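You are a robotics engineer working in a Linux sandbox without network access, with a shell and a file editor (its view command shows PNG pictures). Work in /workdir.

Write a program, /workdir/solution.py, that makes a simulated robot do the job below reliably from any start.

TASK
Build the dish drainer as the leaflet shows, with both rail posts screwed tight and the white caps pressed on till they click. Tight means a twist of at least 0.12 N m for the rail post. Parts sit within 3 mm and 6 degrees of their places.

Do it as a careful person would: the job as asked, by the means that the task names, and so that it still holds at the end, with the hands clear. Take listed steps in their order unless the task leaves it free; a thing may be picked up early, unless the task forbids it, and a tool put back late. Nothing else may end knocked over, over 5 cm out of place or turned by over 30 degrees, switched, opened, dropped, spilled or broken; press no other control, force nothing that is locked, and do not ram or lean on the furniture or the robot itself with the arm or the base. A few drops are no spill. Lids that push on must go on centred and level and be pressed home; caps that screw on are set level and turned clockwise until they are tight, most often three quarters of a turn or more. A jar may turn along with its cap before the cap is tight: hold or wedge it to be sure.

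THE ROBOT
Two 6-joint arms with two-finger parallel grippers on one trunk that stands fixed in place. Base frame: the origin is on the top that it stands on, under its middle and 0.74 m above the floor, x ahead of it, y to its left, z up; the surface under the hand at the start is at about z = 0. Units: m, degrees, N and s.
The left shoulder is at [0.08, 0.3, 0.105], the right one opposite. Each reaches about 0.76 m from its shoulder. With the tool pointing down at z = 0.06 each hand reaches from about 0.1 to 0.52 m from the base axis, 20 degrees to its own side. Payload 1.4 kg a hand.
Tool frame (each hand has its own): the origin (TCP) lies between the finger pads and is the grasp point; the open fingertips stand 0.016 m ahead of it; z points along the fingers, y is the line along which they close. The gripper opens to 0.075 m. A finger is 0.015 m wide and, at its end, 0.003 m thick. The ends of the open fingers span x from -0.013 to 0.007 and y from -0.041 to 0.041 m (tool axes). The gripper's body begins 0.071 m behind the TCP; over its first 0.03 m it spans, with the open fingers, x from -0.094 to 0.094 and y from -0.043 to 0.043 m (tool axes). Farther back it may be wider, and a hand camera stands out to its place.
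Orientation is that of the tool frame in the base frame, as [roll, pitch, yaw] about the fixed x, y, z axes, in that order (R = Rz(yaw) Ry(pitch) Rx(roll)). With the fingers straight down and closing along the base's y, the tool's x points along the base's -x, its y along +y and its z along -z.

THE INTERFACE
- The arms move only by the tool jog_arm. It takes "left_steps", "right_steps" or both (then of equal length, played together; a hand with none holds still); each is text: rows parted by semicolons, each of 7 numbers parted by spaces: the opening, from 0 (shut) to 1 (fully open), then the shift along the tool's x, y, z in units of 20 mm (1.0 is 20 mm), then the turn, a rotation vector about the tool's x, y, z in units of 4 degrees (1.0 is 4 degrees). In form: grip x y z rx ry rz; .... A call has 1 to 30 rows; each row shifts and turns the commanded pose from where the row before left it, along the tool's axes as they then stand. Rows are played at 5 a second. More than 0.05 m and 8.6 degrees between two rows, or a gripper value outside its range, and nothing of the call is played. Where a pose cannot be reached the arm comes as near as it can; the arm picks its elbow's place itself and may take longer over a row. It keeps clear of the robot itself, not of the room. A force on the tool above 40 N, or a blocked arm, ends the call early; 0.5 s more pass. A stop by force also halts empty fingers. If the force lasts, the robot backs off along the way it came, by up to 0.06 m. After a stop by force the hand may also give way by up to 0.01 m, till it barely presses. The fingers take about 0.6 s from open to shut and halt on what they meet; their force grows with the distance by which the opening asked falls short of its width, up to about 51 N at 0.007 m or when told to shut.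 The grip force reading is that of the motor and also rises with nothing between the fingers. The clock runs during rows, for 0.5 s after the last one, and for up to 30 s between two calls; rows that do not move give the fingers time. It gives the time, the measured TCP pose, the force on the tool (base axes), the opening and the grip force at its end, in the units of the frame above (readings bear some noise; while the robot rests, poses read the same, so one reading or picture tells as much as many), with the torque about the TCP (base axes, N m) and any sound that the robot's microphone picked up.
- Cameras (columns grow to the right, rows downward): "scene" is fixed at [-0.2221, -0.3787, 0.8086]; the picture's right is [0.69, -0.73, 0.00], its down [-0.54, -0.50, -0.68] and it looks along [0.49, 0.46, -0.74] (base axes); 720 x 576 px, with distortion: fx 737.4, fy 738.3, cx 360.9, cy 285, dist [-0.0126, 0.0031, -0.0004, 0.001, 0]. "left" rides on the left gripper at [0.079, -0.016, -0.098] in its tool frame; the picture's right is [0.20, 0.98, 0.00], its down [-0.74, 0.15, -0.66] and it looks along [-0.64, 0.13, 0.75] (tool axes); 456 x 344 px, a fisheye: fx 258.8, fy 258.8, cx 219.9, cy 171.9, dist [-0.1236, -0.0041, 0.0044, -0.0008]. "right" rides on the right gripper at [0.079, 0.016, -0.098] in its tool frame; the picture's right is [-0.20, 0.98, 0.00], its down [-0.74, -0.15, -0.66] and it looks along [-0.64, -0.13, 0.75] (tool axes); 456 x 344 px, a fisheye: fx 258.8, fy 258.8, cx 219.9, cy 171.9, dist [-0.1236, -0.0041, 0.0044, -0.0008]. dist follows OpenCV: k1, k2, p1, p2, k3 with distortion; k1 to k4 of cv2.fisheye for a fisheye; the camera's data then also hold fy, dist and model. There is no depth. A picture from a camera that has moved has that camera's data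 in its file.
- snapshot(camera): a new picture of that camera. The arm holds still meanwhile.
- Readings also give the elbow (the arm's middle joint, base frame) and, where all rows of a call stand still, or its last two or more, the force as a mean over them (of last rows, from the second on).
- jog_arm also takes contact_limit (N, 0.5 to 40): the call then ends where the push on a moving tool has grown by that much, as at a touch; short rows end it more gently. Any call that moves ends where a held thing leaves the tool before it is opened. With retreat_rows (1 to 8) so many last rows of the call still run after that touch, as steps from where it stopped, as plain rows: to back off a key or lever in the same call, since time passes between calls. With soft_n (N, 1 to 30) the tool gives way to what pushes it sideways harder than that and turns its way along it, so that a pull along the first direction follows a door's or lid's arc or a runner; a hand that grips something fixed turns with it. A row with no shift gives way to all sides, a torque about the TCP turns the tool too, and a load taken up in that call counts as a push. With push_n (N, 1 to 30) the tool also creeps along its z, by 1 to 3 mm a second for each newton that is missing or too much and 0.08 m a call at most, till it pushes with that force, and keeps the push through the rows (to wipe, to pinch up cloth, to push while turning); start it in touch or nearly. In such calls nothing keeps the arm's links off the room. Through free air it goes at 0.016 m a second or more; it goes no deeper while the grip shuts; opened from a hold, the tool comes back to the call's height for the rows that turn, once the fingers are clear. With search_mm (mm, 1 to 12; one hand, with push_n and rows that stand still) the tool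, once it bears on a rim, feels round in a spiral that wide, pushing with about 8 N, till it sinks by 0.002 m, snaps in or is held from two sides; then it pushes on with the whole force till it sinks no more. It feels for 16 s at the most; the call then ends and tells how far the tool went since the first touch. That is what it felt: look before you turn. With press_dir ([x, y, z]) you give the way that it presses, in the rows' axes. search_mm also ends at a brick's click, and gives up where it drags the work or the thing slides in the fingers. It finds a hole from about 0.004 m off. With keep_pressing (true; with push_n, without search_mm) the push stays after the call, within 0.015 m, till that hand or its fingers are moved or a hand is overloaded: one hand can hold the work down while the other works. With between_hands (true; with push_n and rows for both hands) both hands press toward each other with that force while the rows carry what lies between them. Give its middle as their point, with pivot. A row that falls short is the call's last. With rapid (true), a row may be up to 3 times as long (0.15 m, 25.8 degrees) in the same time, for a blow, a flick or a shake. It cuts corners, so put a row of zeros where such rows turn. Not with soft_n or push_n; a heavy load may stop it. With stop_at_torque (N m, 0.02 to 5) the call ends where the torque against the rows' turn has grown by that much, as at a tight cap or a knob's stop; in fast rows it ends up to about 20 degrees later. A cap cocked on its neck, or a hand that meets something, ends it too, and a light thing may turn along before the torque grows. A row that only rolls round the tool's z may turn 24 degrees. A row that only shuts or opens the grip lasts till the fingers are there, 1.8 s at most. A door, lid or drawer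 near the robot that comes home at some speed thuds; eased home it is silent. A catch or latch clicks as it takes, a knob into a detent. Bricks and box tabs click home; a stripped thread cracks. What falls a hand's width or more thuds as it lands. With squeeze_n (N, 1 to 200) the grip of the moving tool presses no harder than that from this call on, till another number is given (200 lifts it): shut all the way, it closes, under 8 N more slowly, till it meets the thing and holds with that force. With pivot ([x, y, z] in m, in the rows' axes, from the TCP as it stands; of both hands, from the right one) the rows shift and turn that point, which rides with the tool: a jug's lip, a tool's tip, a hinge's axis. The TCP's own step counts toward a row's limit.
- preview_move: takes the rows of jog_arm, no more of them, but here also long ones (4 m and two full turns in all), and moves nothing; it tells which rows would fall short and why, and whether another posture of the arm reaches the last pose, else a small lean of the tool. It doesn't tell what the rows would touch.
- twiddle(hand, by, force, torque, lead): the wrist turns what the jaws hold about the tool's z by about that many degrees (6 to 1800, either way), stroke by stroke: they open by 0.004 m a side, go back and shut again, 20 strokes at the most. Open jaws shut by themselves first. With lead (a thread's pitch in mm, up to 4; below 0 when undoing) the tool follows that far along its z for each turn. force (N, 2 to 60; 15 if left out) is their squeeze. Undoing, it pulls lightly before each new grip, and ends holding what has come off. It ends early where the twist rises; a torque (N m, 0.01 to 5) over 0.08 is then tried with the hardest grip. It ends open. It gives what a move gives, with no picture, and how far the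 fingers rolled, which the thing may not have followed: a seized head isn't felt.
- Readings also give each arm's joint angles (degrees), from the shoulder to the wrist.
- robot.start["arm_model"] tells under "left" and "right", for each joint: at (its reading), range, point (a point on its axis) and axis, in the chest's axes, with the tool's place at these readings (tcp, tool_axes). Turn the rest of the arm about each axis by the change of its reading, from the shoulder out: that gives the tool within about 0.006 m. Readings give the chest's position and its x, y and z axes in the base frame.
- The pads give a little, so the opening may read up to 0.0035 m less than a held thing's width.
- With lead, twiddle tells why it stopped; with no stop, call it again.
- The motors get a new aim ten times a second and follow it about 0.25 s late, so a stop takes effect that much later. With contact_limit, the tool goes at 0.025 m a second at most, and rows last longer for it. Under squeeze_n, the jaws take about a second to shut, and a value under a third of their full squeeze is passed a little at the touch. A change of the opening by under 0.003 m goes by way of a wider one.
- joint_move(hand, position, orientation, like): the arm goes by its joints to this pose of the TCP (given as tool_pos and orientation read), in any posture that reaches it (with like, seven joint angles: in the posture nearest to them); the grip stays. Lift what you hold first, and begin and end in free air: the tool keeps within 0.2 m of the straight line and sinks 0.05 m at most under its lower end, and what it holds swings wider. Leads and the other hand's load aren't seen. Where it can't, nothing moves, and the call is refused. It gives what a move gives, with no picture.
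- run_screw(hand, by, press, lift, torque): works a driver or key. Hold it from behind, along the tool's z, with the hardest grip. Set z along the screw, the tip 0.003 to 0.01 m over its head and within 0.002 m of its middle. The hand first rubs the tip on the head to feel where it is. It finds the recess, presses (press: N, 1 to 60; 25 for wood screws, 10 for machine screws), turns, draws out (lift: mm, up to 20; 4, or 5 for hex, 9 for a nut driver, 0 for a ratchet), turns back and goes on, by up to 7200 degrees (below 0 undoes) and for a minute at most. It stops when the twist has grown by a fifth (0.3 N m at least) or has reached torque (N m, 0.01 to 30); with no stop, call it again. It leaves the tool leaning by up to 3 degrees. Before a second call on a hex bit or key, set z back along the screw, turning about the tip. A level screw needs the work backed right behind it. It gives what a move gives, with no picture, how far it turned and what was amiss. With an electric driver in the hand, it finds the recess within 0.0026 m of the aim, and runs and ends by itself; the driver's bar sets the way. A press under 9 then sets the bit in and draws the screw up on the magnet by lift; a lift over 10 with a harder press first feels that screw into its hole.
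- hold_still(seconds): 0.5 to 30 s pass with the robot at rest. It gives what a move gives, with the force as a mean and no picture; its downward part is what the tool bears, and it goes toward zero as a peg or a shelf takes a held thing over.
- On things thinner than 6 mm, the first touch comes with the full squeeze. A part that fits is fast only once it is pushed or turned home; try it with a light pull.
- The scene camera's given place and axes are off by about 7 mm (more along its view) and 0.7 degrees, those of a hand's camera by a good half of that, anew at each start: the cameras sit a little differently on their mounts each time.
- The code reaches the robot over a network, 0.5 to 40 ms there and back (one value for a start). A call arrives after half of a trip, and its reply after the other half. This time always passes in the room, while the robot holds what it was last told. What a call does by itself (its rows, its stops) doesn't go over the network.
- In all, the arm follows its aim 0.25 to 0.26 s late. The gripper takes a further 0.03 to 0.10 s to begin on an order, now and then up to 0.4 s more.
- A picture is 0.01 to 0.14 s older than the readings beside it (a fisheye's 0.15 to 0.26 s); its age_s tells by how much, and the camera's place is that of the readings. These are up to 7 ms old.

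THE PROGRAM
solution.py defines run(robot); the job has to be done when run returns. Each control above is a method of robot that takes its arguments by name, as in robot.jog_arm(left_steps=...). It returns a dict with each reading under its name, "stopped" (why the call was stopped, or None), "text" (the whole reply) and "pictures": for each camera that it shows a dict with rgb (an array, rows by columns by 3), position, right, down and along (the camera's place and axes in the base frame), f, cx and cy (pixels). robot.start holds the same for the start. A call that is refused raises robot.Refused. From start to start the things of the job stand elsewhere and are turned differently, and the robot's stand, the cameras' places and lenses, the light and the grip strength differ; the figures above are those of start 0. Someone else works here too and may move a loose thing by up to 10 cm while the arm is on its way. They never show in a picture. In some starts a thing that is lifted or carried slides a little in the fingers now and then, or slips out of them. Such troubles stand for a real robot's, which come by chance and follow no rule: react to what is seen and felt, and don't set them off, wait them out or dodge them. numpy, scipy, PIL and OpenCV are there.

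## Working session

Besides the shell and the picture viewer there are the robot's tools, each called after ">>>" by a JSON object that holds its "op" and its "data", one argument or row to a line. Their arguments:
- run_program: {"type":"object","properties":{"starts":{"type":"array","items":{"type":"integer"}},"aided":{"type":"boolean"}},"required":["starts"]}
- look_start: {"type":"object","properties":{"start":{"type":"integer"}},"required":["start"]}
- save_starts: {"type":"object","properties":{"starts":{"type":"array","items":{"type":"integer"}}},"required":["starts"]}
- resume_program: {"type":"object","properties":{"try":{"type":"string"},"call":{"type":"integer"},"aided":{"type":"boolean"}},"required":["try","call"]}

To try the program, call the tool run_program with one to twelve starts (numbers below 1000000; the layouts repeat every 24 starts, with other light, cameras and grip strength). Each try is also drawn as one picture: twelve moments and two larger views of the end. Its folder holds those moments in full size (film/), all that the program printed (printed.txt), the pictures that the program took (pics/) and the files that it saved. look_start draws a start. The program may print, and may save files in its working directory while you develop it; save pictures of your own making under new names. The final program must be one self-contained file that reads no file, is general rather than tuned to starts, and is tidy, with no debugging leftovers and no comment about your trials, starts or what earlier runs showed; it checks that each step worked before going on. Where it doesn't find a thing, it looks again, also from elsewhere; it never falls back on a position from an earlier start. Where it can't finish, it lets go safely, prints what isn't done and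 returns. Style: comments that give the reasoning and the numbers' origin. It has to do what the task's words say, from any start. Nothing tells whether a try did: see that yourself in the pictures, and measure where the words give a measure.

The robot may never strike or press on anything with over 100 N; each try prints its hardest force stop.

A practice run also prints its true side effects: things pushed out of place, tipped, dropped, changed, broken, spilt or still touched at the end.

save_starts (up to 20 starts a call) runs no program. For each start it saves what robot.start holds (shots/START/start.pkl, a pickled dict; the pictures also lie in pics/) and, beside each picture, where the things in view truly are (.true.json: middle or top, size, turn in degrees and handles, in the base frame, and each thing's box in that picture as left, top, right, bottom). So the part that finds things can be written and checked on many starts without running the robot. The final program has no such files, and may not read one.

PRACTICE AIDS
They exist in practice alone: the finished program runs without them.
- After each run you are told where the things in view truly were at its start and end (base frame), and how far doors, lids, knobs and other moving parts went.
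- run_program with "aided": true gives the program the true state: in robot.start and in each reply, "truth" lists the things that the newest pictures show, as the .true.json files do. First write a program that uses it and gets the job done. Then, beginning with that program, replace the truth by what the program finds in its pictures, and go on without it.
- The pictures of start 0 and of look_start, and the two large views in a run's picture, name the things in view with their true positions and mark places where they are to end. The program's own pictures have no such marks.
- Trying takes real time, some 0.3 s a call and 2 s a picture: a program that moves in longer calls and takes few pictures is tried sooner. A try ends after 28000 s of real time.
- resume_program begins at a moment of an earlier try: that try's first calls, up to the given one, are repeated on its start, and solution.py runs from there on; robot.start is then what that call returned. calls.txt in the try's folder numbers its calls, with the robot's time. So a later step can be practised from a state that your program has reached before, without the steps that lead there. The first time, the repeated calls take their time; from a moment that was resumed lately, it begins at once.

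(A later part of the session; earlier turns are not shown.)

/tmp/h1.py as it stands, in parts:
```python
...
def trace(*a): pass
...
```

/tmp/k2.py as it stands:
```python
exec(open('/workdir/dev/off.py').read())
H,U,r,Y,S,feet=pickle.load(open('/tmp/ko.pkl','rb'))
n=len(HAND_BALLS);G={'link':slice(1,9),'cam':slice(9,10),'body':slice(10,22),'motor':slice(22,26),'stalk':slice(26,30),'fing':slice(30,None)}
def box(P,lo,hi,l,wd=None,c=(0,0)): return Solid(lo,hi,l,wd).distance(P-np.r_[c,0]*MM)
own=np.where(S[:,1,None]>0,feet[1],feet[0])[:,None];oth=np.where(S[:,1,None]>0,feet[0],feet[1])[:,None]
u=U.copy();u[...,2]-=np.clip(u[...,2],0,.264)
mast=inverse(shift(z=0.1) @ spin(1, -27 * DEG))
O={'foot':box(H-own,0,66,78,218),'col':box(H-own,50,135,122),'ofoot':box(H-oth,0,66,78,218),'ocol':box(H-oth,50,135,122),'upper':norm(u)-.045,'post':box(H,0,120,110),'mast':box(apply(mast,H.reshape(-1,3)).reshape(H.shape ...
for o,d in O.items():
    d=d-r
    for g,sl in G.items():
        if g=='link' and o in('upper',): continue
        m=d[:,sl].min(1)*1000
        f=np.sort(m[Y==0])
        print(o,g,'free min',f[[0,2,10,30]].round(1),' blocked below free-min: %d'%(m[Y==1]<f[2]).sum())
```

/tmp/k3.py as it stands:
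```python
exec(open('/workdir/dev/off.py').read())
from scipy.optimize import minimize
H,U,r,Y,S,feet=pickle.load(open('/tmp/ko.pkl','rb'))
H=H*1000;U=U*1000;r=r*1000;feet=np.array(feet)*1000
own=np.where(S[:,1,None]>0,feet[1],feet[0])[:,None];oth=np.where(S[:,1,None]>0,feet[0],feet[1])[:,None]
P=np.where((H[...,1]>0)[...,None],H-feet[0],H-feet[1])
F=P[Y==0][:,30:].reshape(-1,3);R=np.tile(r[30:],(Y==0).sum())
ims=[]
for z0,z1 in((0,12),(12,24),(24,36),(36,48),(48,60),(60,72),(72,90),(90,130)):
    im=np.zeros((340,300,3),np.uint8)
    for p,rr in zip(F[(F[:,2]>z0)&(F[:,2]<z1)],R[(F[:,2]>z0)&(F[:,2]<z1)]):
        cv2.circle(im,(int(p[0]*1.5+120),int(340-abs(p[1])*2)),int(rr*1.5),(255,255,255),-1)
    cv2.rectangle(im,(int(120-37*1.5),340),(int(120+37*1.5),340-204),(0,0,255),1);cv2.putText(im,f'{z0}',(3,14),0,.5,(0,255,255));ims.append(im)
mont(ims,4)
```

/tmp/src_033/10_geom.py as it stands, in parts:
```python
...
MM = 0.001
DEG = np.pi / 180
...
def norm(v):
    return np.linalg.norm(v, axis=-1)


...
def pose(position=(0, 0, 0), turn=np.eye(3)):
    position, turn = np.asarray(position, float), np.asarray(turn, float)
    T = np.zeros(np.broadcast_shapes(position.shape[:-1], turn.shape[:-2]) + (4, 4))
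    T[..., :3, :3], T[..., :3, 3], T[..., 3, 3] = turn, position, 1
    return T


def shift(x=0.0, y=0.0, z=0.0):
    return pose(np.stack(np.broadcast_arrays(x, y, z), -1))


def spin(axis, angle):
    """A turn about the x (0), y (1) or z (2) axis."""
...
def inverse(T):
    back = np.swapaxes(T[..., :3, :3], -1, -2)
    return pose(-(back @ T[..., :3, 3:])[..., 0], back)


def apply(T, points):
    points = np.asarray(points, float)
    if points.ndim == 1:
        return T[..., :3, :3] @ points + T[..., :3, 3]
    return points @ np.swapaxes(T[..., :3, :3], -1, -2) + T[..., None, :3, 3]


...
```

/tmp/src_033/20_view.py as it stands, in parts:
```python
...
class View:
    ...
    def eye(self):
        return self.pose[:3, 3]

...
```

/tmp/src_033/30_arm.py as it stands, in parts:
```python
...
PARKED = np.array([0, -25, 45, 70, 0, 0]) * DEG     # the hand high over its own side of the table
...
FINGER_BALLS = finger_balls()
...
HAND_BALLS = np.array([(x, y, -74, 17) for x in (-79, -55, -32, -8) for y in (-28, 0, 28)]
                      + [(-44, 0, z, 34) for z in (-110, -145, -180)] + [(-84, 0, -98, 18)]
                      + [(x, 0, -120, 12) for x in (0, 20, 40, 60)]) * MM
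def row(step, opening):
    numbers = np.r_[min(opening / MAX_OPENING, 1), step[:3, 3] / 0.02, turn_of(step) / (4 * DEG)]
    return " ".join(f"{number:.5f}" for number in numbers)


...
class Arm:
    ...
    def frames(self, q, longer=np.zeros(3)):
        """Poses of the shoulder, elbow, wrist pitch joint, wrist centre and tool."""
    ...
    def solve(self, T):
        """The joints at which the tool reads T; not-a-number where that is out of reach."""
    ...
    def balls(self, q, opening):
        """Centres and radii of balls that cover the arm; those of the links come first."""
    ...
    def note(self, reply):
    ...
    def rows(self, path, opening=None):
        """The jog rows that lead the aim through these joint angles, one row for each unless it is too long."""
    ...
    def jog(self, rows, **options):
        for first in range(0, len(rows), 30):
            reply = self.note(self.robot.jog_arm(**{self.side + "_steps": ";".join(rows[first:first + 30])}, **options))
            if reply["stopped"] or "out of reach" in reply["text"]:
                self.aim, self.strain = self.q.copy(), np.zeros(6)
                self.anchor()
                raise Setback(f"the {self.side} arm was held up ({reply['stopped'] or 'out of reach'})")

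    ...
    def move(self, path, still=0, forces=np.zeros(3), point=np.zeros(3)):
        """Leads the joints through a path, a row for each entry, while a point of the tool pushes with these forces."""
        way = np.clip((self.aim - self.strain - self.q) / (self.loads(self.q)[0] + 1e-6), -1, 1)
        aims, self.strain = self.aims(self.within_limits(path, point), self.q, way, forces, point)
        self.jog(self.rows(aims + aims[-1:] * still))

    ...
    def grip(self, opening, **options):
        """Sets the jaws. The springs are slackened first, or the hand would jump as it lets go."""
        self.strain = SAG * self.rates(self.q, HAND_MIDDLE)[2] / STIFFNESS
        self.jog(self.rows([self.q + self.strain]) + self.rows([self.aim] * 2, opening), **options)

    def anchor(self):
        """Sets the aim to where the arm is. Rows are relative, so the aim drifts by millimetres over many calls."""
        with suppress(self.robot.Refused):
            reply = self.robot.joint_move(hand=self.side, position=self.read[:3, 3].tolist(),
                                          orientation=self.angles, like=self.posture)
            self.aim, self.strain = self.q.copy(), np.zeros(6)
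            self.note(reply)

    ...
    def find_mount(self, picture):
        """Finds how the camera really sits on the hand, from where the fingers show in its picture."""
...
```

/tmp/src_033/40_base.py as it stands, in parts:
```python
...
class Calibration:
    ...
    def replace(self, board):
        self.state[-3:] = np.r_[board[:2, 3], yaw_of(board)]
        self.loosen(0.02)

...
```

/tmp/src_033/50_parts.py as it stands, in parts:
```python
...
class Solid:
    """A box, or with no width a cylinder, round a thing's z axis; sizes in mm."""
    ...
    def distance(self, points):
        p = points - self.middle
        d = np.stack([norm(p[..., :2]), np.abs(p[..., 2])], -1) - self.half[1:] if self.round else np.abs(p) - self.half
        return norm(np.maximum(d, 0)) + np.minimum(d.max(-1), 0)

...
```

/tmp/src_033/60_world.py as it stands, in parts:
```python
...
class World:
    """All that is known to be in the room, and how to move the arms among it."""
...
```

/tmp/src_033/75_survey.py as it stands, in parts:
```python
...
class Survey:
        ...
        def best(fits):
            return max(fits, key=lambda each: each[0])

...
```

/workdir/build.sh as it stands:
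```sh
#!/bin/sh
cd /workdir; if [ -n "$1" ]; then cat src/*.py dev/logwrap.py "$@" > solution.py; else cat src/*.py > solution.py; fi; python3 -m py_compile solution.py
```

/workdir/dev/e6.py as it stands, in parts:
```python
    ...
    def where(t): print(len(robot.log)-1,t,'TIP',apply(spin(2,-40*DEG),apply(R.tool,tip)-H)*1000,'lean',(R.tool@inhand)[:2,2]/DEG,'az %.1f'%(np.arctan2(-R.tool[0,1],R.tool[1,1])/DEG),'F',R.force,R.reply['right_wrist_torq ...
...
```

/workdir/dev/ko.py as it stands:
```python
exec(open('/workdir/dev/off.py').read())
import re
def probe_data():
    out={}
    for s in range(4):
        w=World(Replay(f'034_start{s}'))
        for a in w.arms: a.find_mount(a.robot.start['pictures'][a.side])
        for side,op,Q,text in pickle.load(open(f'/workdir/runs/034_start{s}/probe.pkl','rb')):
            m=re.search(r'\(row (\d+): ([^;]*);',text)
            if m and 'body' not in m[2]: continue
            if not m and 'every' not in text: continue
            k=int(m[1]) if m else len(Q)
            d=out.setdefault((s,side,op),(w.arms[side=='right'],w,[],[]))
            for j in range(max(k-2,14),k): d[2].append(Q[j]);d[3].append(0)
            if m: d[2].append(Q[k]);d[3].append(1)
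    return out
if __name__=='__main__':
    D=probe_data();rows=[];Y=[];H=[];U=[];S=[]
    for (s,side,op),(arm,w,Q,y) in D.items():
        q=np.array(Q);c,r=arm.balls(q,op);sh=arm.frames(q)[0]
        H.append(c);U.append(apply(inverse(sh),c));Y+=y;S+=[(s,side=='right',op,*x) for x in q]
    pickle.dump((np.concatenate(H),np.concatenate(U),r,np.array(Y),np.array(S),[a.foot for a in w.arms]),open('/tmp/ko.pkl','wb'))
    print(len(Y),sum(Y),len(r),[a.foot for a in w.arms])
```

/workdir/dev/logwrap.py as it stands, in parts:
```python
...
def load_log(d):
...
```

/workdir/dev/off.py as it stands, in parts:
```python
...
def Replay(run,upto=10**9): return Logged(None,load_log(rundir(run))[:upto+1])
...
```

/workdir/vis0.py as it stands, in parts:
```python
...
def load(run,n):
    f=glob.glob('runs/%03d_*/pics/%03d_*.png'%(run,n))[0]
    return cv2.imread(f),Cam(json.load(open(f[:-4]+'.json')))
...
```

View /workdir/v/m.png

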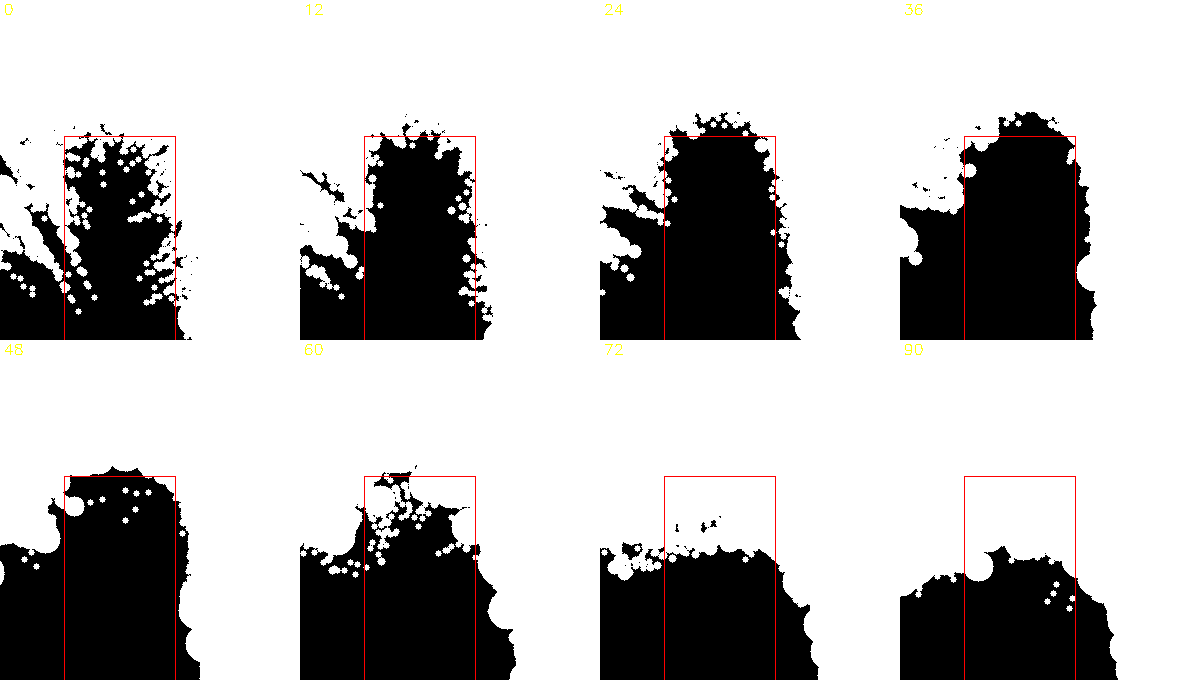

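```bash
cd /workdir && cat > dev/ko2.py <<'E'
exec(open('/workdir/dev/off.py').read())
from scipy.optimize import least_squares
H,U,r,Y,S,feet=pickle.load(open('/tmp/ko.pkl','rb'))
w=World(Replay('034_start0'));q=S[:,3:];right=S[:,1]>0;op=S[:,2]
Fr=[np.where(right[:,None,None],a,b) for a,b in zip(w.arms[1].frames(q),w.arms[0].frames(q))]
Ot=[np.where(right[:,None,None],a,b) for a,b in zip(w.arms[0].frames(PARKED),w.arms[1].frames(PARKED))]
own=np.where(right[:,None],feet[1],feet[0]);oth=np.where(right[:,None],feet[0],feet[1])
mirror=np.diag([1.,-1,1,1]);sidem=np.where(right[:,None,None],mirror,np.eye(4))
FR=dict(f=[Fr[4]@shift(y=op/2),Fr[4]@mirror@shift(y=op/2)],tool=[Fr[4]],cam=[Fr[4]@sidem],fore=[Fr[1]],wrist=[Fr[3]],
 foot=[pose(own),pose(oth)],col=[pose(own)@spin(2,q[:,0]),pose(oth)],upper=[Fr[0],Ot[0]],base=[np.tile(np.eye(4),(len(q),1,1))])
def seg(a,b,c,d):
    u,v,x=b-a,d-c,a-c;A,B,C,D,E=[(m*n).sum(-1) for m,n in((u,u),(u,v),(v,v),(u,x),(v,x))]
    s=np.clip((B*E-C*D)/(A*C-B*B+1e-14),0,1);t=np.clip((B*s+E)/(C+1e-12),0,1);s=np.clip((B*t-D)/(A+1e-12),0,1)
    return norm(x+s[...,None]*u-t[...,None]*v)
MOV=[('f',(0,3,5,-20,10,-50,12)),('tool',(-75,0,-80,-12,0,-80,35)),('tool',(-44,0,-100,-44,0,-180,35)),('cam',(85,-16,-110,90,-16,-115,20)),('cam',(0,0,-120,60,-8,-120,12)),('wrist',(0,0,0,70,0,0,36)),('fore',(0,0,0,0,0,250,40))]
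FIX=[('foot',(0,-70,33,0,70,33,38)),('col',(10,-20,90,10,20,90,45)),('upper',(0,0,0,0,0,264,48)),('base',(0,0,0,0,0,100,45)),('base',(0,0,100,-227,0,545,40))]
def world(c,x): return [(apply(T,x[:3]*MM),apply(T,x[3:6]*MM)) for T in FR[c]]
def pairs(X,only=None,D=None):
    caps=MOV+FIX;W=[world(c[0],x) for c,x in zip(caps,X)];n=len(MOV)
    D=np.zeros((len(q),n,len(FIX))) if D is None else D.copy()
    for i in range(n):
        for j in range(len(FIX)):
            if only is None or only in(i,n+j):
                others=W[n+j][1:] if caps[i][0] in('fore',) and FIX[j][0] in('upper','col') else W[n+j]
                D[:,i,j]=np.min([seg(*a,*b) for a in W[i] for b in others],0)*1000-X[i,6]-X[n+j,6]
    return D
sg=1-2*Y
def res(D,soft,m=1.):
    d=-soft*np.log(np.exp(-np.clip(D,-60,60).reshape(len(q),-1)/soft).sum(1));return np.log1p(np.exp(np.clip(-sg*d/m,-50,50)))*m
def fit(X,soft,m,it=25):
    X0=X.copy()
    def f(x): return np.r_[res(pairs(x.reshape(-1,7)),soft,m),(x-X0.ravel())*.03]
    def J(x):
        X=x.reshape(-1,7);D=pairs(X);r0=res(D,soft,m);o=[]
        for k in range(len(x)):
            y=x.copy();y[k]+=.02;o.append((res(pairs(y.reshape(-1,7),k//7,D),soft,m)-r0)/.02)
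        return np.r_[np.array(o).T,np.eye(len(x))*.03]
    return least_squares(f,X.ravel(),J,loss='soft_l1',f_scale=1.5,max_nfev=it).x.reshape(-1,7)
def report(X):
    D=pairs(X);d=D.reshape(len(q),-1).min(1);k=D.reshape(len(q),-1).argmin(1)
    print('wrong free',((d<0)&(Y==0)).sum(),'wrong blocked',((d>0)&(Y==1)).sum(),'>2mm',((d<-2)&(Y==0)).sum(),((d>2)&(Y==1)).sum())
    for c,x in zip(MOV+FIX,X): print(c[0],x.round(1))
    print(np.bincount(k[Y==1],minlength=D[0].size).reshape(D[0].shape).T);print(np.bincount(k[sg*d<-1],minlength=D[0].size).reshape(D[0].shape).T)
if __name__=='__main__':
    X=np.array([c[1] for c in MOV+FIX],float)
    for soft,m in((2,2),(.7,1),(.3,.5)): X=fit(X,soft,m,15)
    report(X);pickle.dump(X,open('/tmp/koX.pkl','wb'))
E
time python3 dev/ko2.py
```

```text
wrong free 616 wrong blocked 610 >2mm 376 407
f [ -2.5  16.7  12.    9.1  -6.1 -53.    7.3]
tool [-24.6  31.  -53.  -21.3 -28.8 -51.5  40.3]
tool [ -84.9  -53.1  -63.3  -57.8   25.1 -169.6   12. ]
cam [  97.   -15.5 -118.1   88.1  -30.  -111.4    5.1]
cam [  -0.8   -4.1 -116.6   64.    -9.9 -103.5   12.9]
wrist [10.4  7.3  2.3 77.9  3.6 -8.3 26.4]
fore [ -4.5 -11.7   0.5  12.7   9.2 248.   45.9]
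foot [  4.  -76.4  40.1   4.6  76.1  42.1  34.1]
col [ 11.  -27.   95.3  25.2  13.4  98.3  33.1]
upper [  7.   -3.6  -9.2   5.9  14.7 263.9  37.4]
base [  8.8  11.   34.8   6.  -12.3  35.8  38.4]
base [  12.3   -1.3   74.9 -225.9  -17.3  545.4   25.7]
[[305 898  40  10  17  10   0]
 [  3  53   8   3   0   0   0]
 [  9 187  17  49   7   6   0]
 [ 25  56  11   4   0   0   0]
 [  2  19   3   0   0   0   8]]
[[231 454  20   9   7   1   0]
 [  2  27   3   1   0   0   0]
 [ 12  90  10  18   2  10   0]
 [ 21  30   5   2   0   0   0]
 [  3  14   1   0   0   0   4]]
real	1m1.215s
user	1m8.019s
sys	0m0.188s
```

```bash
cd /workdir && cat > /tmp/k4.py <<'E'
exec(open('/workdir/dev/off.py').read())
import re
D=[]
for s in range(4): D+=pickle.load(open(f'runs/034_start{s}/probe.pkl','rb'))
sh=np.array([[float(x) for x in m.groups()] for d in D if (m:=re.search(r'short by ([\d.]+) m and ([\d.]+)',d[3]))])
print(np.unique(sh[:,0],return_counts=True))
from scipy.optimize import least_squares
H,U,r,Y,S,feet=pickle.load(open('/tmp/ko.pkl','rb'))
H=H*1000;U=U*1000;r=r*1000;feet=np.array(feet)*1000
P=np.where((H[...,1]>0)[...,None],H-feet[0],H-feet[1])
u=U.copy();u[...,2]-=np.clip(u[...,2],0,264)
mast=inverse(shift(z=0.1) @ spin(1, -27 * DEG))
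def box(P,*s): return Solid(*s).distance(P*MM)*1000
oth=np.min([(box(P,50,135,122)-r)[:,1:].min(1),(norm(u)-57-r)[:,9:].min(1),(box(H,0,120,110)-r).min(1),(box(apply(mast,H.reshape(-1,3)*MM).reshape(H.shape)*1000,0,700,96)-r).min(1)],0)
sel=oth>6;print(sel.sum(),Y[sel].sum())
c=P[sel]-[0,0,35];c[...,1]-=np.clip(c[...,1],-72,72);d=norm(c)-r;y=Y[sel];op=S[sel,2]
k=d[:,9:].argmin(1)+9;m=d[:,9:].min(1)
w=World(Replay('034_start0'));B=np.r_[np.zeros((10,4)),HAND_BALLS,FINGER_BALLS,FINGER_BALLS]*1000
k=np.where(k>=30+len(FINGER_BALLS),k-len(FINGER_BALLS),k)
for b in np.unique(k):
    s=k==b
    if s.sum()>25: print(b,B[b].round(),s.sum(),'free',np.percentile(m[s&(y==0)],[0,10,50]).round(),'blocked',np.percentile(m[s&(y==1)],[50,90,100]).round() if (s&(y==1)).any() else '')
E
python3 /tmp/k4.py
```

```text
(array([0.  , 0.  , 0.  , 0.01, 0.01, 0.01, 0.01, 0.01, 0.01, 0.01, 0.01, 0.01, 0.01, 0.01, 0.02, 0.02, 0.02, 0.02]), array([  2, 126, 241, 205, 243, 182, 202, 194, 183, 169, 109, 101,  49,  25,  16,  13,   7,   1]))
4688 1053
9 [0. 0. 0. 0.] 360 free [23. 37. 53.] blocked [ 39. 115. 153.]
10 [-79. -28. -74.  17.] 59 free [43. 58. 76.] blocked [ 60.  94. 103.]
12 [-79.  28. -74.  17.] 76 free [46. 56. 69.] blocked [ 54.  99. 128.]
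13 [-55. -28. -74.  17.] 35 free [56. 58. 71.] blocked [ 57.  86. 114.]
16 [-32. -28. -74.  17.] 26 free [63. 66. 77.] blocked [63. 68. 69.]
18 [-32.  28. -74.  17.] 49 free [50. 66. 78.] blocked [63. 75. 77.]
19 [ -8. -28. -74.  17.] 200 free [32. 58. 73.] blocked [ 60.  73. 160.]
21 [ -8.  28. -74.  17.] 204 free [38. 61. 75.] blocked [61. 73. 93.]
30 [-4.  2. 13.  2.] 363 free [22. 48. 68.] blocked [ 58.  73. 108.]
31 [ 5.  2. 13.  2.] 651 free [28. 42. 60.] blocked [ 51.  69. 177.]
32 [-8.  2.  6.  2.] 68 free [40. 46. 59.] blocked [53. 74. 75.]
34 [5. 2. 6. 2.] 120 free [30. 46. 64.] blocked [50. 71. 89.]
35 [-15.   3.  -2.   3.] 111 free [36. 47. 62.] blocked [50. 64. 72.]
38 [ 4.  3. -2.  3.] 69 free [30. 43. 55.] blocked [56. 64. 66.]
39 [-22.   3. -10.   3.] 110 free [43. 47. 58.] blocked [55. 64. 84.]
42 [  4.   3. -10.   3.] 64 free [39. 47. 55.] blocked [44. 55. 61.]
43 [-28.   5. -19.   5.] 119 free [38. 49. 62.] blocked [57. 68. 75.]
47 [  2.   5. -19.   5.] 125 free [44. 50. 61.] blocked [47. 65. 66.]
48 [-37.   7. -30.   7.] 206 free [39. 50. 64.] blocked [57. 72. 82.]
49 [-25.   7. -30.   7.] 31 free [40. 49. 68.] blocked [61. 74. 76.]
50 [-12.   7. -30.   7.] 47 free [41. 48. 67.] blocked [56. 72. 77.]
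51 [  0.   7. -30.   7.] 208 free [41. 51. 68.] blocked [58. 72. 89.]
52 [-46.  10. -43.  10.] 109 free [42. 50. 68.] blocked [56. 63. 71.]
53 [-32.  10. -43.  10.] 54 free [48. 55. 72.] blocked [59. 73. 84.]
54 [-17.  10. -43.  10.] 50 free [48. 56. 69.] blocked [58. 70. 73.]
55 [ -3.  10. -43.  10.] 294 free [43. 54. 69.] blocked [57. 71. 95.]
56 [-81.  13. -58.  13.] 316 free [30. 45. 61.] blocked [ 50.  72. 163.]
58 [-44.  13. -58.  13.] 50 free [45. 49. 64.] blocked [ 52.  61. 113.]
59 [-25.  13. -58.  13.] 74 free [39. 48. 65.] blocked [56. 61. 62.]
60 [ -6.  13. -58.  13.] 314 free [38. 52. 67.] blocked [56. 63. 67.]
```

```bash
cd /workdir && cat > /tmp/k5.py <<'E'
__name__='x'
exec(open('/workdir/dev/ko2.py').read())
Hm=H*1000;Um=U*1000;rm=r*1000;ft=np.array(feet)*1000
P=np.where((Hm[...,1]>0)[...,None],Hm-ft[0],Hm-ft[1]);u=Um.copy();u[...,2]-=np.clip(u[...,2],0,264)
mast=inverse(shift(z=0.1) @ spin(1, -27 * DEG))
def box(P,*s): return Solid(*s).distance(P*MM)*1000
o=np.min([(box(P,50,135,122)-rm)[:,1:].min(1),(norm(u)-57-rm)[:,9:].min(1),(box(Hm,0,120,110)-rm).min(1),(box(apply(mast,H.reshape(-1,3)).reshape(H.shape)*1000,0,700,96)-rm).min(1)],0)
sel=o>15;print(sel.sum(),Y[sel].sum())
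T=Fr[4][sel].copy();T[:,:3,3]*=1000;T[:,:3,3]-=np.where(T[:,1,3,None]>0,ft[0],ft[1]);y=sg[sel];O=op[sel]*500
R,p=T[:,:3,:3],T[:,:3,3]
def D(x,kinds):
    a=np.array([x[0],-x[1],x[2]]);b=a*[1,-1,1];out=[]
    for k,c in zip(kinds,x[3:].reshape(-1,7)):
        if k=='t': out.append(seg(R@c[:3]+p,R@c[3:6]+p,a,b)-c[6])
        else: out.append(np.min([seg(R@(c[:3]*[1,s,1])+p+s*R[:,:,1]*O[:,None],R@(c[3:6]*[1,s,1])+p+s*R[:,:,1]*O[:,None],a,b) for s in (1,-1)],0)-c[6])
    return np.array(out).T-38
rng=np.random.default_rng(int(sys.argv[1]));best=[]
for t in range(14):
    kinds=['ftt','fftt','ttt'][t%3]
    x=np.r_[0,72,35,np.concatenate([np.r_[rng.uniform([-60,-30,-90],[10,30,5]),rng.uniform([-60,-30,-90],[10,30,5]),25] for k in kinds[:-1]]),80,0,-110,0,0,-110,20];x0=x.copy()
    for soft,m in((3,3),(.7,1)):
        def f(x):
            d=-soft*np.log(np.exp(-np.clip(D(x,kinds),-60,60)/soft).sum(1));return np.r_[np.log1p(np.exp(np.clip(-y*d/m,-50,50)))*m,(x-x0)*.01]
        s=least_squares(f,x,loss='soft_l1',f_scale=1.5,max_nfev=25);x=s.x
    d=D(x,kinds).min(1);best.append((s.cost,(y*d<0).sum(),(y*d<-2).sum(),kinds,x))
for b in sorted(best,key=lambda b:b[0])[:3]: print(b[:4],b[4][:3].round());print(b[4][3:].reshape(-1,7).round())
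E
(OMP_NUM_THREADS=1 python3 /tmp/k5.py 0 > /tmp/a0 &  OMP_NUM_THREADS=1 python3 /tmp/k5.py 1 > /tmp/a1; wait); cat /tmp/a0 /tmp/a1
```

```text
3377 737
(np.float64(2949.913014048077), np.int64(462), np.int64(281), 'ttt') [ 1. 70. 45.]
[[ -70.   35.  -82.  -12.   29.  -34.   35.]
 [ -10.  -27.  -31.  -52.  -41.  -83.   35.]
 [  83.   -8. -114.   -0.    0.  -74.   15.]]
(np.float64(2952.2757045890303), np.int64(462), np.int64(285), 'ttt') [ 1. 70. 45.]
[[ -12.   29.  -34.  -70.   35.  -81.   35.]
 [ -10.  -27.  -31.  -50.  -41.  -80.   35.]
 [  77.   -7. -111.   -2.   -4. -106.   17.]]
(np.float64(3139.6763704166738), np.int64(551), np.int64(378), 'fftt') [ 0. 72. 41.]
[[ -14.  -40.  -44.  -16.    4.  -63.   35.]
 [ -98.   34.  -64.    3.   13.   14.    3.]
 [ -87.  -67. -187.  -11.  -33.  -19.   25.]
 [  87.   -9. -110.    1.   -3.  -77.   13.]]
3377 737
(np.float64(2477.128917051477), np.int64(472), np.int64(280), 'fftt') [ 2. 74. 45.]
[[ -73.   30.  -64.  -12.  -67.  -68.   16.]
 [ -74.  124. -200.  -58.   67.    2.  -33.]
 [ -10.   32.  -22.   -9.  -31.  -21.   25.]
 [  85.   -9. -112.    1.    0.  -85.   11.]]
(np.float64(2602.1043345743446), np.int64(475), np.int64(279), 'ftt') [ 1. 71. 41.]
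[[ -93.   41.  -59.   -0.  -55.   16.    3.]
 [ -18.  -25.  -48.  -19.   25.  -50.   44.]
 [  94.  -16. -109.    6.   28.  -69.    8.]]
(np.float64(2921.404933146196), np.int64(506), np.int64(305), 'fftt') [ 1. 71. 42.]
[[   8.   20.  -50.    6.  -63.  -35.    7.]
 [  -6.  -48.    5.   -3.    5.   -9.   13.]
 [ -46.   27.  -66.  -29.  -28.  -60.   44.]
 [ 113.  -39. -121.   -4.   72.  -65.   -2.]]
```

```bash
cd /workdir && python3 - <<'E'
exec(open('/workdir/dev/off.py').read())
for s in range(2):
  L=load_log(f'runs/034_start{s}')
  for i,(n,kw,r) in enumerate(L[:6]):
    if i: print(i,n,kw if n=='joint_move' else '',[r.get(k+x) for k in('left','right') for x in('_tool_pos','_orientation')])
import re,collections
D=[]
for s in range(4): D+=[(s,)+d for d in pickle.load(open(f'runs/034_start{s}/probe.pkl','rb'))]
for key in (lambda d:d[2],lambda d:d[:2]):
    c=collections.defaultdict(list)
    for d in D: c[key(d)].append('short' in d[4])
    print({k:round(np.mean(v),2) for k,v in sorted(c.items())})
print(collections.Counter(re.search(r'short: (.*?) \(',d[4])[1] for d in D if 'short' in d[4]).most_common(14))
E
```

```text
1 jog_arm  [[0.2317, 0.3042, 0.5544], [-3.8, 88.8, -2.5], [0.3985, -0.2936, 0.1249], [179.3, -0.5, 179.7]]
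2 joint_move {'hand': 'left', 'position': [0.2317, 0.3042, 0.5544], 'orientation': [-3.8, 88.8, -2.5], 'like': [-4.6, -26.1, 0.0, 46.0, 68.9, 86.7, 0.2]} [[0.2317, 0.305, 0.5538], [-1.7, 88.8, -0.1], [0.3985, -0.2936, 0.1249], [179.3, -0.5, 179.7]]
3 jog_arm  [[0.2316, 0.3051, 0.5538], [-1.9, 88.8, -0.2], [0.231, -0.2974, 0.5551], [0.5, 88.8, 1.1]]
4 joint_move {'hand': 'right', 'position': [0.231, -0.2974, 0.5551], 'orientation': [0.5, 88.8, 1.1], 'like': [12.2, -25.8, 0.0, 45.1, 69.4, 101.6, -0.2]} [[0.2316, 0.3051, 0.5538], [-1.9, 88.8, -0.2], [0.2307, -0.2993, 0.5552], [-1.9, 88.7, -1.9]]
1 jog_arm  [[0.2324, 0.3043, 0.5561], [41.7, 88.6, 42.9], [0.3979, -0.2946, 0.1252], [179.4, -0.5, 179.9]]
2 joint_move {'hand': 'left', 'position': [0.2324, 0.3043, 0.5561], 'orientation': [41.7, 88.6, 42.9], 'like': [-0.3, -24.8, 0.0, 43.6, 70.2, 90.9, -0.9]} [[0.2323, 0.3045, 0.5559], [37.5, 88.8, 38.9], [0.3979, -0.2947, 0.1252], [179.4, -0.5, 179.9]]
3 jog_arm  [[0.2322, 0.3046, 0.5559], [37.8, 88.7, 39.2], [0.2332, -0.3016, 0.5577], [-3.4, 88.7, -3.9]]
4 joint_move {'hand': 'right', 'position': [0.2332, -0.3016, 0.5577], 'orientation': [-3.4, 88.7, -3.9], 'like': [1.4, -24.7, 0.0, 43.6, 69.8, 92.0, -0.1]} [[0.2322, 0.3046, 0.5559], [37.8, 88.7, 39.2], [0.2332, -0.3027, 0.5577], [-4.8, 88.7, -5.6]]
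{np.float64(0.008): np.float64(0.63), np.float64(0.031): np.float64(0.61), np.float64(0.04): np.float64(0.63), np.float64(0.075): np.float64(0.5)}
{(0, 'left'): np.float64(0.58), (0, 'right'): np.float64(0.62), (1, 'left'): np.float64(0.62), (1, 'right'): np.float64(0.64), (2, 'left'): np.float64(0.57), (2, 'right'): np.float64(0.58), (3, 'left'): np.float64(0.56), (3, 'right'): np.float64(0.57)}
[('row 26, 27', 591), ('row 27', 572), ('row 25, 26, 27', 457), ('row 24, 25, 26, 27', 224), ('row 23, 24, 25, 26, 27', 97), ('row 22, 23, 24, 25, 26, 27', 44), ('row 21, 22, 23, 24, 25, 26, 27', 14), ('row 20, 21, 22, 23, 24, 25, 26, 27', 10), ('row 25, 26', 7), ('row 26', 6), ('row 16, 17, 18, 19, 20, 21, 22, 23, 24, 25, 26, 27', 5), ('row 19, 20, 21, 22, 23, 24, 25, 26, 27', 5), ('row 24, 25, 26', 3), ('row 17, 18, 19, 20, 21, 22, 23, 24, 25, 26, 27', 3)]
```

```bash
cd /workdir && sed -i 's/c,r=arm.balls(q,op)/c,r=arm.balls(q,.075)/' dev/ko.py && python3 dev/ko.py && python3 /tmp/k3.py && python3 /tmp/k2.py | head -30
```

```text
8079 1750 92 [array([0.06, 0.3 , 0.  ]), array([ 0.06, -0.3 ,  0.  ])]
foot link free min [ 5.7 11.1 18.  37.1]  blocked below free-min: 3
foot cam free min [-15.9 -14.7 -12.4  -7.3]  blocked below free-min: 1
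foot body free min [-13.4  -8.8  -4.7  -1.1]  blocked below free-min: 6
foot motor free min [-11.8  -9.3  -3.7   5.1]  blocked below free-min: 3
foot stalk free min [-14.3  -9.3  -5.8  -0.1]  blocked below free-min: 3
foot fing free min [-22.8 -19.9 -17.1 -14.8]  blocked below free-min: 13
col link free min [ 0.5  8.4 18.2 30.2]  blocked below free-min: 2
col cam free min [-16.1 -15.  -13.3  -9.9]  blocked below free-min: 3
col body free min [-3.2 -1.9  2.5  6.1]  blocked below free-min: 13
col motor free min [-6.  -4.8 -0.4  4.3]  blocked below free-min: 1
col stalk free min [-13.4 -10.1  -4.4   0.9]  blocked below free-min: 1
col fing free min [-13.8 -11.8  -8.2  -4.9]  blocked below free-min: 16
ofoot link free min [-18.3 -16.7  -9.2  11.2]  blocked below free-min: 8
ofoot cam free min [-15.1 -14.1 -11.3  -5.4]  blocked below free-min: 2
ofoot body free min [-12.1 -10.   -2.8   1.1]  blocked below free-min: 3
ofoot motor free min [-6.4 -2.8  3.  12.8]  blocked below free-min: 4
ofoot stalk free min [-6.  -1.9  7.7 16.1]  blocked below free-min: 1
ofoot fing free min [-18.5 -16.4 -14.  -10.3]  blocked below free-min: 8
ocol link free min [-26.4 -12.   -5.2   3.4]  blocked below free-min: 1
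ocol cam free min [-15.5 -14.1 -11.1  -5.3]  blocked below free-min: 1
ocol body free min [-5.3 -3.8  2.1  7.5]  blocked below free-min: 3
ocol motor free min [-6.3  1.5  5.5 12.6]  blocked below free-min: 5
ocol stalk free min [10.7 17.6 24.8 29.2]  blocked below free-min: 0
ocol fing free min [-13.2  -9.7  -6.8  -2.8]  blocked below free-min: 12
upper cam free min [-15.7 -15.5 -14.5 -12.6]  blocked below free-min: 6
upper body free min [ 2.8  4.1  7.8 11. ]  blocked below free-min: 12
upper motor free min [-2.2 -0.4  2.5  7.7]  blocked below free-min: 3
upper stalk free min [-3.2 -2.3  0.7  4.2]  blocked below free-min: 1
upper fing free min [1.  1.3 2.3 3.8]  blocked below free-min: 108
post link free min [-14.8 -14.2 -11.9  -7.1]  blocked below free-min: 0
```

View /workdir/v/m.png

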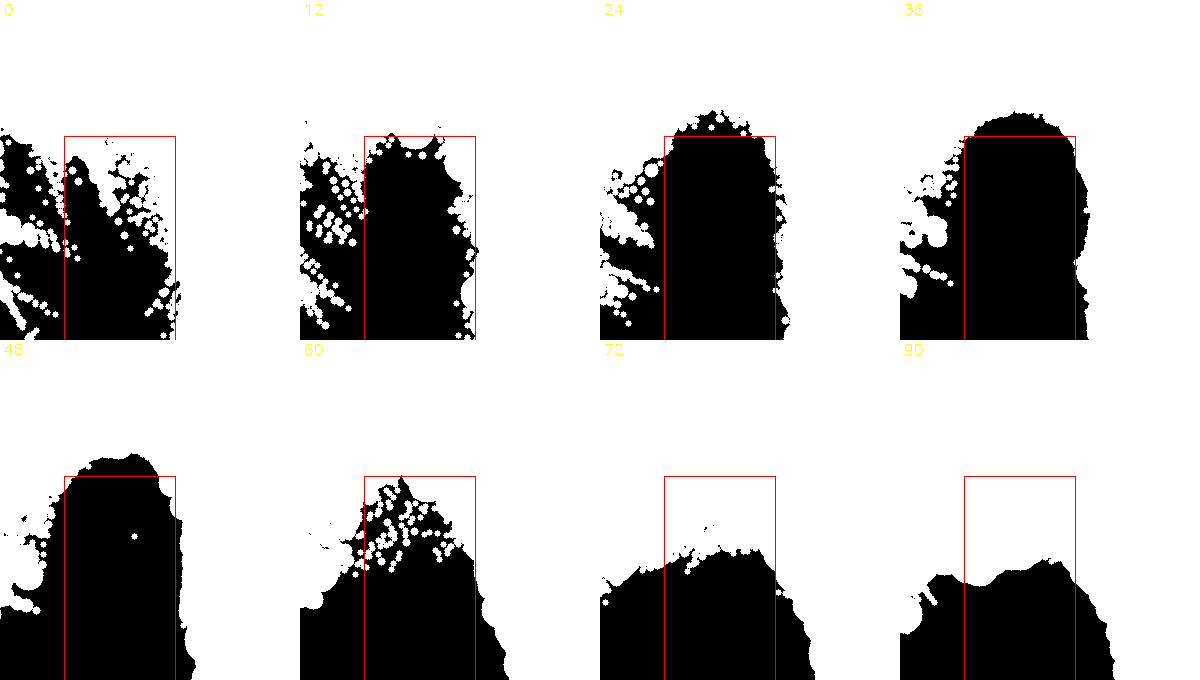

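```bash
cd /workdir && python3 - <<'E'
s=open('dev/ko2.py').read()
s=s.replace("op=S[:,2]\n","op=S[:,2]*0+.075\n")
s=s.replace("FR=dict(f=[Fr[4]@shift(y=op/2),Fr[4]@mirror@shift(y=op/2)],","FR=dict(f=[Fr[4]@shift(y=op/2)],g=[Fr[4]@mirror@shift(y=op/2)],")
s=s.replace("MOV=[('f',(0,3,5,-20,10,-50,12)),","MOV=[('f',(-12,-8,-34,-70,-2,-82,33)),('g',(-10,-10,-31,-52,3,-83,33)),('f',(0,3,10,-10,10,-30,8)),('g',(0,3,10,-10,10,-30,8)),")
s=s.replace("(0,-70,33,0,70,33,38)","(0,-70,43,0,70,43,40)")
open('dev/ko2.py','w').write(s)
E
python3 dev/ko2.py
```

```text
wrong free 427 wrong blocked 407 >2mm 166 176
f [ -6.7   9.4 -57.2 -73.8   8.6 -61.2  22.6]
g [ -3.8  15.5 -59.  -32.    2.9 -25.6  17.2]
f [-10.    0.2  -4.5  -3.4   3.1 -35.8  18.3]
g [ -3.2  -1.    3.4  -0.8   7.4 -35.7  14.1]
tool [-82.1 -52.4 -64.3  -4.6 -47.5 -65.3  16.3]
tool [ -44.2   -7.1 -100.5  -51.6    6.2 -189.    28.5]
cam [  62.2  -10.4 -102.9   88.7  -19.8 -115.9   14.5]
cam [  -0.2   -8.7 -119.7   63.3   -2.6 -116.7    9.8]
wrist [10.3  8.7  3.1 77.8  1.3 -1.7 29. ]
fore [-39.7 -10.4   3.9   5.5   0.7 256.3  54. ]
foot [  3.6 -76.8  41.    3.3  76.8  42.   32. ]
col [ 18.9 -21.4 103.7  19.4  16.3  93.1  29.7]
upper [  2.   -0.6  -5.8   0.7   4.2 264.   40. ]
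base [ 4.3  4.1 34.5  1.6 -4.2 38.2 43.1]
base [  12.2   -2.2   74.  -202.1   -5.7  557.1   19.5]
[[236 273 390 292  66   3  24   5  10   0]
 [ 11   7   2   0   7   0   2   0   0   0]
 [113  56  14  10  41   1  55   0   3   0]
 [ 22  15  29  20  16   0   4   0   0   0]
 [  6   2   1   1   3   0   0   0   0  10]]
[[ 93  53 138  85  25   0  19   0   2   0]
 [  2   2   1   0   1   0   0   0   0   0]
 [ 24   5   6   3   4   0  30   0   6   0]
 [  8   1  11   6   4   0   2   0   0   0]
 [  4   0   0   1   0   0   0   0   0   4]]
```

```bash
cd /workdir && python3 /tmp/k4.py | tail -32 | head -40; cat > /tmp/k6.py <<'E'
exec(open('/workdir/dev/off.py').read())
for run,calls in(('033_start116',(980,982,983,984,985,986,987)),('033_start92',range(1318,1326))):
    L=load_log('runs/'+run);w=World(Replay(run,0));a=w.arms[0]
    for i in calls:
        if isinstance(L[i][2],str) or 'left_tool_pos' not in L[i][2]: continue
        a.note(L[i][2]);o=[]
        for op in(a.width,.075):
            c,r=a.balls(a.q,op);c=(c-a.foot)*1000-[3,0,41.5];c[:,1]-=np.clip(c[:,1],-76,76);d=(norm(c)-r*1000)[9:];o+=[round(op*1000),d.argmin()+9,d.min().round(1)]
        print(i,L[i][0],o,'out of reach' in L[i][2]['text'])
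E
python3 /tmp/k6.py
```

```text
(array([0.  , 0.  , 0.  , 0.01, 0.01, 0.01, 0.01, 0.01, 0.01, 0.01, 0.01, 0.01, 0.01, 0.01, 0.02, 0.02, 0.02, 0.02]), array([  2, 126, 241, 205, 243, 182, 202, 194, 183, 169, 109, 101,  49,  25,  16,  13,   7,   1]))
3958 851
9 [0. 0. 0. 0.] 261 free [23. 37. 50.] blocked [33. 45. 49.]
30 [-4.  2. 13.  2.] 294 free [24. 44. 53.] blocked [39. 44. 48.]
31 [ 5.  2. 13.  2.] 563 free [28. 40. 51.] blocked [36. 41. 45.]
32 [-8.  2.  6.  2.] 80 free [44. 46. 51.] blocked [40. 43. 45.]
34 [5. 2. 6. 2.] 129 free [26. 41. 51.] blocked [37. 40. 45.]
35 [-15.   3.  -2.   3.] 150 free [42. 47. 53.] blocked [41. 45. 48.]
38 [ 4.  3. -2.  3.] 93 free [30. 42. 51.] blocked [38. 43. 46.]
39 [-22.   3. -10.   3.] 114 free [45. 47. 54.] blocked [42. 45. 47.]
42 [  4.   3. -10.   3.] 91 free [27. 40. 51.] blocked [37. 43. 47.]
43 [-28.   5. -19.   5.] 135 free [42. 47. 54.] blocked [44. 46. 50.]
47 [  2.   5. -19.   5.] 119 free [35. 47. 55.] blocked [42. 47. 49.]
48 [-37.   7. -30.   7.] 149 free [42. 48. 55.] blocked [42. 46. 48.]
49 [-25.   7. -30.   7.] 30 free [40. 46. 53.] blocked [39. 46. 47.]
50 [-12.   7. -30.   7.] 40 free [41. 45. 52.] blocked [40. 45. 47.]
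51 [  0.   7. -30.   7.] 206 free [33. 47. 54.] blocked [42. 46. 47.]
52 [-46.  10. -43.  10.] 93 free [41. 46. 53.] blocked [42. 46. 48.]
53 [-32.  10. -43.  10.] 55 free [44. 46. 53.] blocked [39. 42. 44.]
54 [-17.  10. -43.  10.] 47 free [44. 46. 52.] blocked [40. 44. 47.]
55 [ -3.  10. -43.  10.] 251 free [38. 47. 55.] blocked [43. 47. 50.]
56 [-81.  13. -58.  13.] 272 free [31. 43. 52.] blocked [40. 46. 50.]
57 [-62.  13. -58.  13.] 31 free [41. 46. 53.] blocked [40. 44. 48.]
58 [-44.  13. -58.  13.] 61 free [39. 44. 49.] blocked [38. 40. 44.]
59 [-25.  13. -58.  13.] 75 free [39. 44. 50.] blocked [38. 42. 45.]
60 [ -6.  13. -58.  13.] 489 free [26. 46. 54.] blocked [42. 46. 49.]
980 jog_arm [8, np.int64(30), np.float64(59.7), 75, np.int64(30), np.float64(51.9)] False
982 jog_arm [8, np.int64(31), np.float64(50.3), 75, np.int64(31), np.float64(23.8)] False
983 jog_arm [8, np.int64(31), np.float64(48.3), 75, np.int64(31), np.float64(21.8)] False
984 jog_arm [8, np.int64(31), np.float64(44.1), 75, np.int64(31), np.float64(13.5)] False
985 jog_arm [8, np.int64(31), np.float64(38.6), 75, np.int64(30), np.float64(11.7)] True
986 joint_move [8, np.int64(31), np.float64(38.1), 75, np.int64(30), np.float64(11.3)] False
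987 jog_arm [8, np.int64(31), np.float64(38.0), 75, np.int64(30), np.float64(11.2)] True
1319 joint_move [32, np.int64(9), np.float64(401.6), 75, np.int64(9), np.float64(401.6)] False
1320 jog_arm [32, np.int64(31), np.float64(45.3), 75, np.int64(31), np.float64(55.9)] False
1322 jog_arm [32, np.int64(31), np.float64(45.2), 75, np.int64(31), np.float64(55.8)] True
1323 joint_move [32, np.int64(31), np.float64(45.4), 75, np.int64(31), np.float64(56.0)] False
1324 jog_arm [32, np.int64(31), np.float64(60.1), 75, np.int64(31), np.float64(68.5)] False
1325 jog_arm [32, np.int64(9), np.float64(401.3), 75, np.int64(9), np.float64(401.3)] False
```

```bash
cd /workdir && cat > dev/ko3.py <<'E'
exec(open('/workdir/dev/off.py').read())
from scipy.optimize import least_squares
H,U,r,Y,S,feet=pickle.load(open('/tmp/ko.pkl','rb'))
w=World(Replay('034_start0'));q=S[:,3:];right=S[:,1]>0
own=np.where(right[:,None],feet[1],feet[0]);oth=np.where(right[:,None],feet[0],feet[1])
Ot=np.where(right[:,None,None],w.arms[0].frames(PARKED)[0],w.arms[1].frames(PARKED)[0])
r=r*1000;big=np.zeros(92);big[:9]=99;b1=np.zeros(92);b1[:1]=99
P=dict(foot=[((H-own[:,None])*1000,b1),((H-oth[:,None])*1000,b1)],col=[(apply(inverse(pose(own)@spin(2,q[:,0])),H)*1000,big),((H-oth[:,None])*1000,b1)],upper=[(U*1000,big),(apply(inverse(Ot),H)*1000,b1)],base=[(H*1000,b1)])
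FIX=[('foot',(0,-72,35,0,72,35,45)),('col',(20,-20,100,20,20,100,42)),('upper',(0,0,0,0,0,264,52)),('base',(0,0,30,0,0,40,52)),('base',(12,0,74,-202,0,557,32))]
grp=np.r_[[0]*9,1,[2]*12,[3]*4,[4]*4,[5]*62];sg=1-2*Y
def one(c,x):
    o=[]
    for p,b in P[c]:
        u=x[3:6]-x[:3];v=p-x[:3];t=np.clip(v@u/(u@u),0,1);d=norm(v-t[...,None]*u)-r+b-x[6]
        o.append(np.stack([d[:,grp==g].min(1) for g in range(6)],1))
    return np.min(o,0)
def allD(x): return np.stack([one(c[0],y) for c,y in zip(FIX,x[5:].reshape(-1,7))],1)
def res(D,x,soft=.3,m=.7):
    d=-soft*np.log(np.exp(-np.clip(D-np.r_[x[:5],0],-60,60).reshape(len(q),-1)/soft).sum(1));return np.r_[np.log1p(np.exp(np.clip(-sg*d/m,-50,50)))*m,(x-x0)*.05]
x0=np.r_[-5,-8,0,-5,-5,np.ravel([c[1] for c in FIX])].astype(float)
def J(x):
    D=allD(x);r0=res(D,x);o=[]
    for k in range(len(x)):
        y=x.copy();y[k]+=.02;E=D
        if k>=5: j=(k-5)//7;E=D.copy();E[:,j]=one(FIX[j][0],y[5:].reshape(-1,7)[j])
        o.append((res(E,y)-r0)/.02)
    return np.array(o).T
x=least_squares(lambda x:res(allD(x),x),x0,J,loss='soft_l1',f_scale=1,max_nfev=25).x
D=allD(x)-np.r_[x[:5],0];d=D.reshape(len(q),-1).min(1);k=D.reshape(len(q),-1).argmin(1)
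print('wrong free',((d<0)&(Y==0)).sum(),'wrong blocked',((d>0)&(Y==1)).sum(),'>2mm',((d<-2)&(Y==0)).sum(),((d>2)&(Y==1)).sum(),'>4',((d>4)&(Y==1)).sum())
print('link cam body motor stalk',x[:5]);print(x[5:].reshape(-1,7).round(1))
for s in (Y==1,(d>2)&(Y==1)): print(np.bincount(k[s],minlength=30).reshape(5,6))
E
python3 dev/ko3.py
```

```text
wrong free 435 wrong blocked 432 >2mm 206 208 >4 86
link cam body motor stalk [ -8.28 -13.1   -0.77  -6.71  -7.33]
[[   4.4  -79.6   41.7    4.1   80.1   42.    35.1]
 [   6.2  -14.   100.5   18.2    6.4  101.1   47.4]
 [   3.1   -1.8   -9.6   -2.4    7.1  263.7   43.1]
 [   3.4    9.4   35.2    4.9   -8.    38.    44.8]
 [  10.7   -1.7   74.  -171.1   -5.   563.2   23.2]]
[[  10   15   20    3    7 1228]
 [   0    6    6    0    0   73]
 [   1   52   10    2    2  189]
 [   0    3    1    0    0  103]
 [   6    0    0    0    0   13]]
[[  2   4   8   1   2 141]
 [  0   2   2   0   0   6]
 [  1  15   0   0   2   7]
 [  0   2   0   0   0   7]
 [  4   0   0   0   0   2]]
```

```bash
cd /workdir && cat > dev/p4.py <<'E'


def main(robot):
    w = World(robot); a = w.arms[0]; a.find_mount(robot.start['pictures'][a.side])
    J = lambda *x: np.array(x) * DEG
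    up, lo, end = J(4, 2.1, 135.4, 85.5, -13.1, 52.9), J(4, 10.6, 141.3, 71.6, -13.2, 53.2), J(-4.1, 8.3, 143.3, 70.5, -18.4, 59.3)
    def gap(q, op):
        c, r = a.balls(q, op); c = (c - a.foot) * 1000 - [0, 0, 40]; c[:, 1] -= np.clip(c[:, 1], -76, 76); return (norm(c) - r * 1000)[9:].min().round(1)
    a.opening = .008
    a.move(np.linspace(a.q, up, 16)[1:], still=2); a.move(np.linspace(up, lo, 8)[1:], still=2); trace(a.read[:3, 3] * 1000, gap(a.q, a.width))
    for op in (.008, .03, .05):
        try: a.grip(op)
        except Setback as e: trace(e)
        a.anchor(); trace('opening', a.width, gap(a.aim, a.width), gap(a.q, a.width))
        for size in (3, 10, 30):
            for d in np.r_[np.eye(3), -np.eye(3)[:2], [[.7, 0, .7]]]:
                T = a.frames(a.aim)[-1]; U = pose(d * size * MM) @ T
                trace(size, d, gap(a.solve(U), a.width), robot.preview_move(left_steps=row(inverse(T) @ U, op))['text'][35:120])
    for d in ([0, 0, 8], [8, 0, 0], [8, 0, 0], [8, 0, 8]):
        try: a.jog(a.rows([a.solve(pose(np.array(d) * MM) @ a.frames(a.aim)[-1])] * 3))
        except Setback as e: trace(e)
        trace(d, a.read[:3, 3] * 1000, gap(a.q, a.width))
E
./build.sh dev/p4.py
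```

```text
(no output)
```

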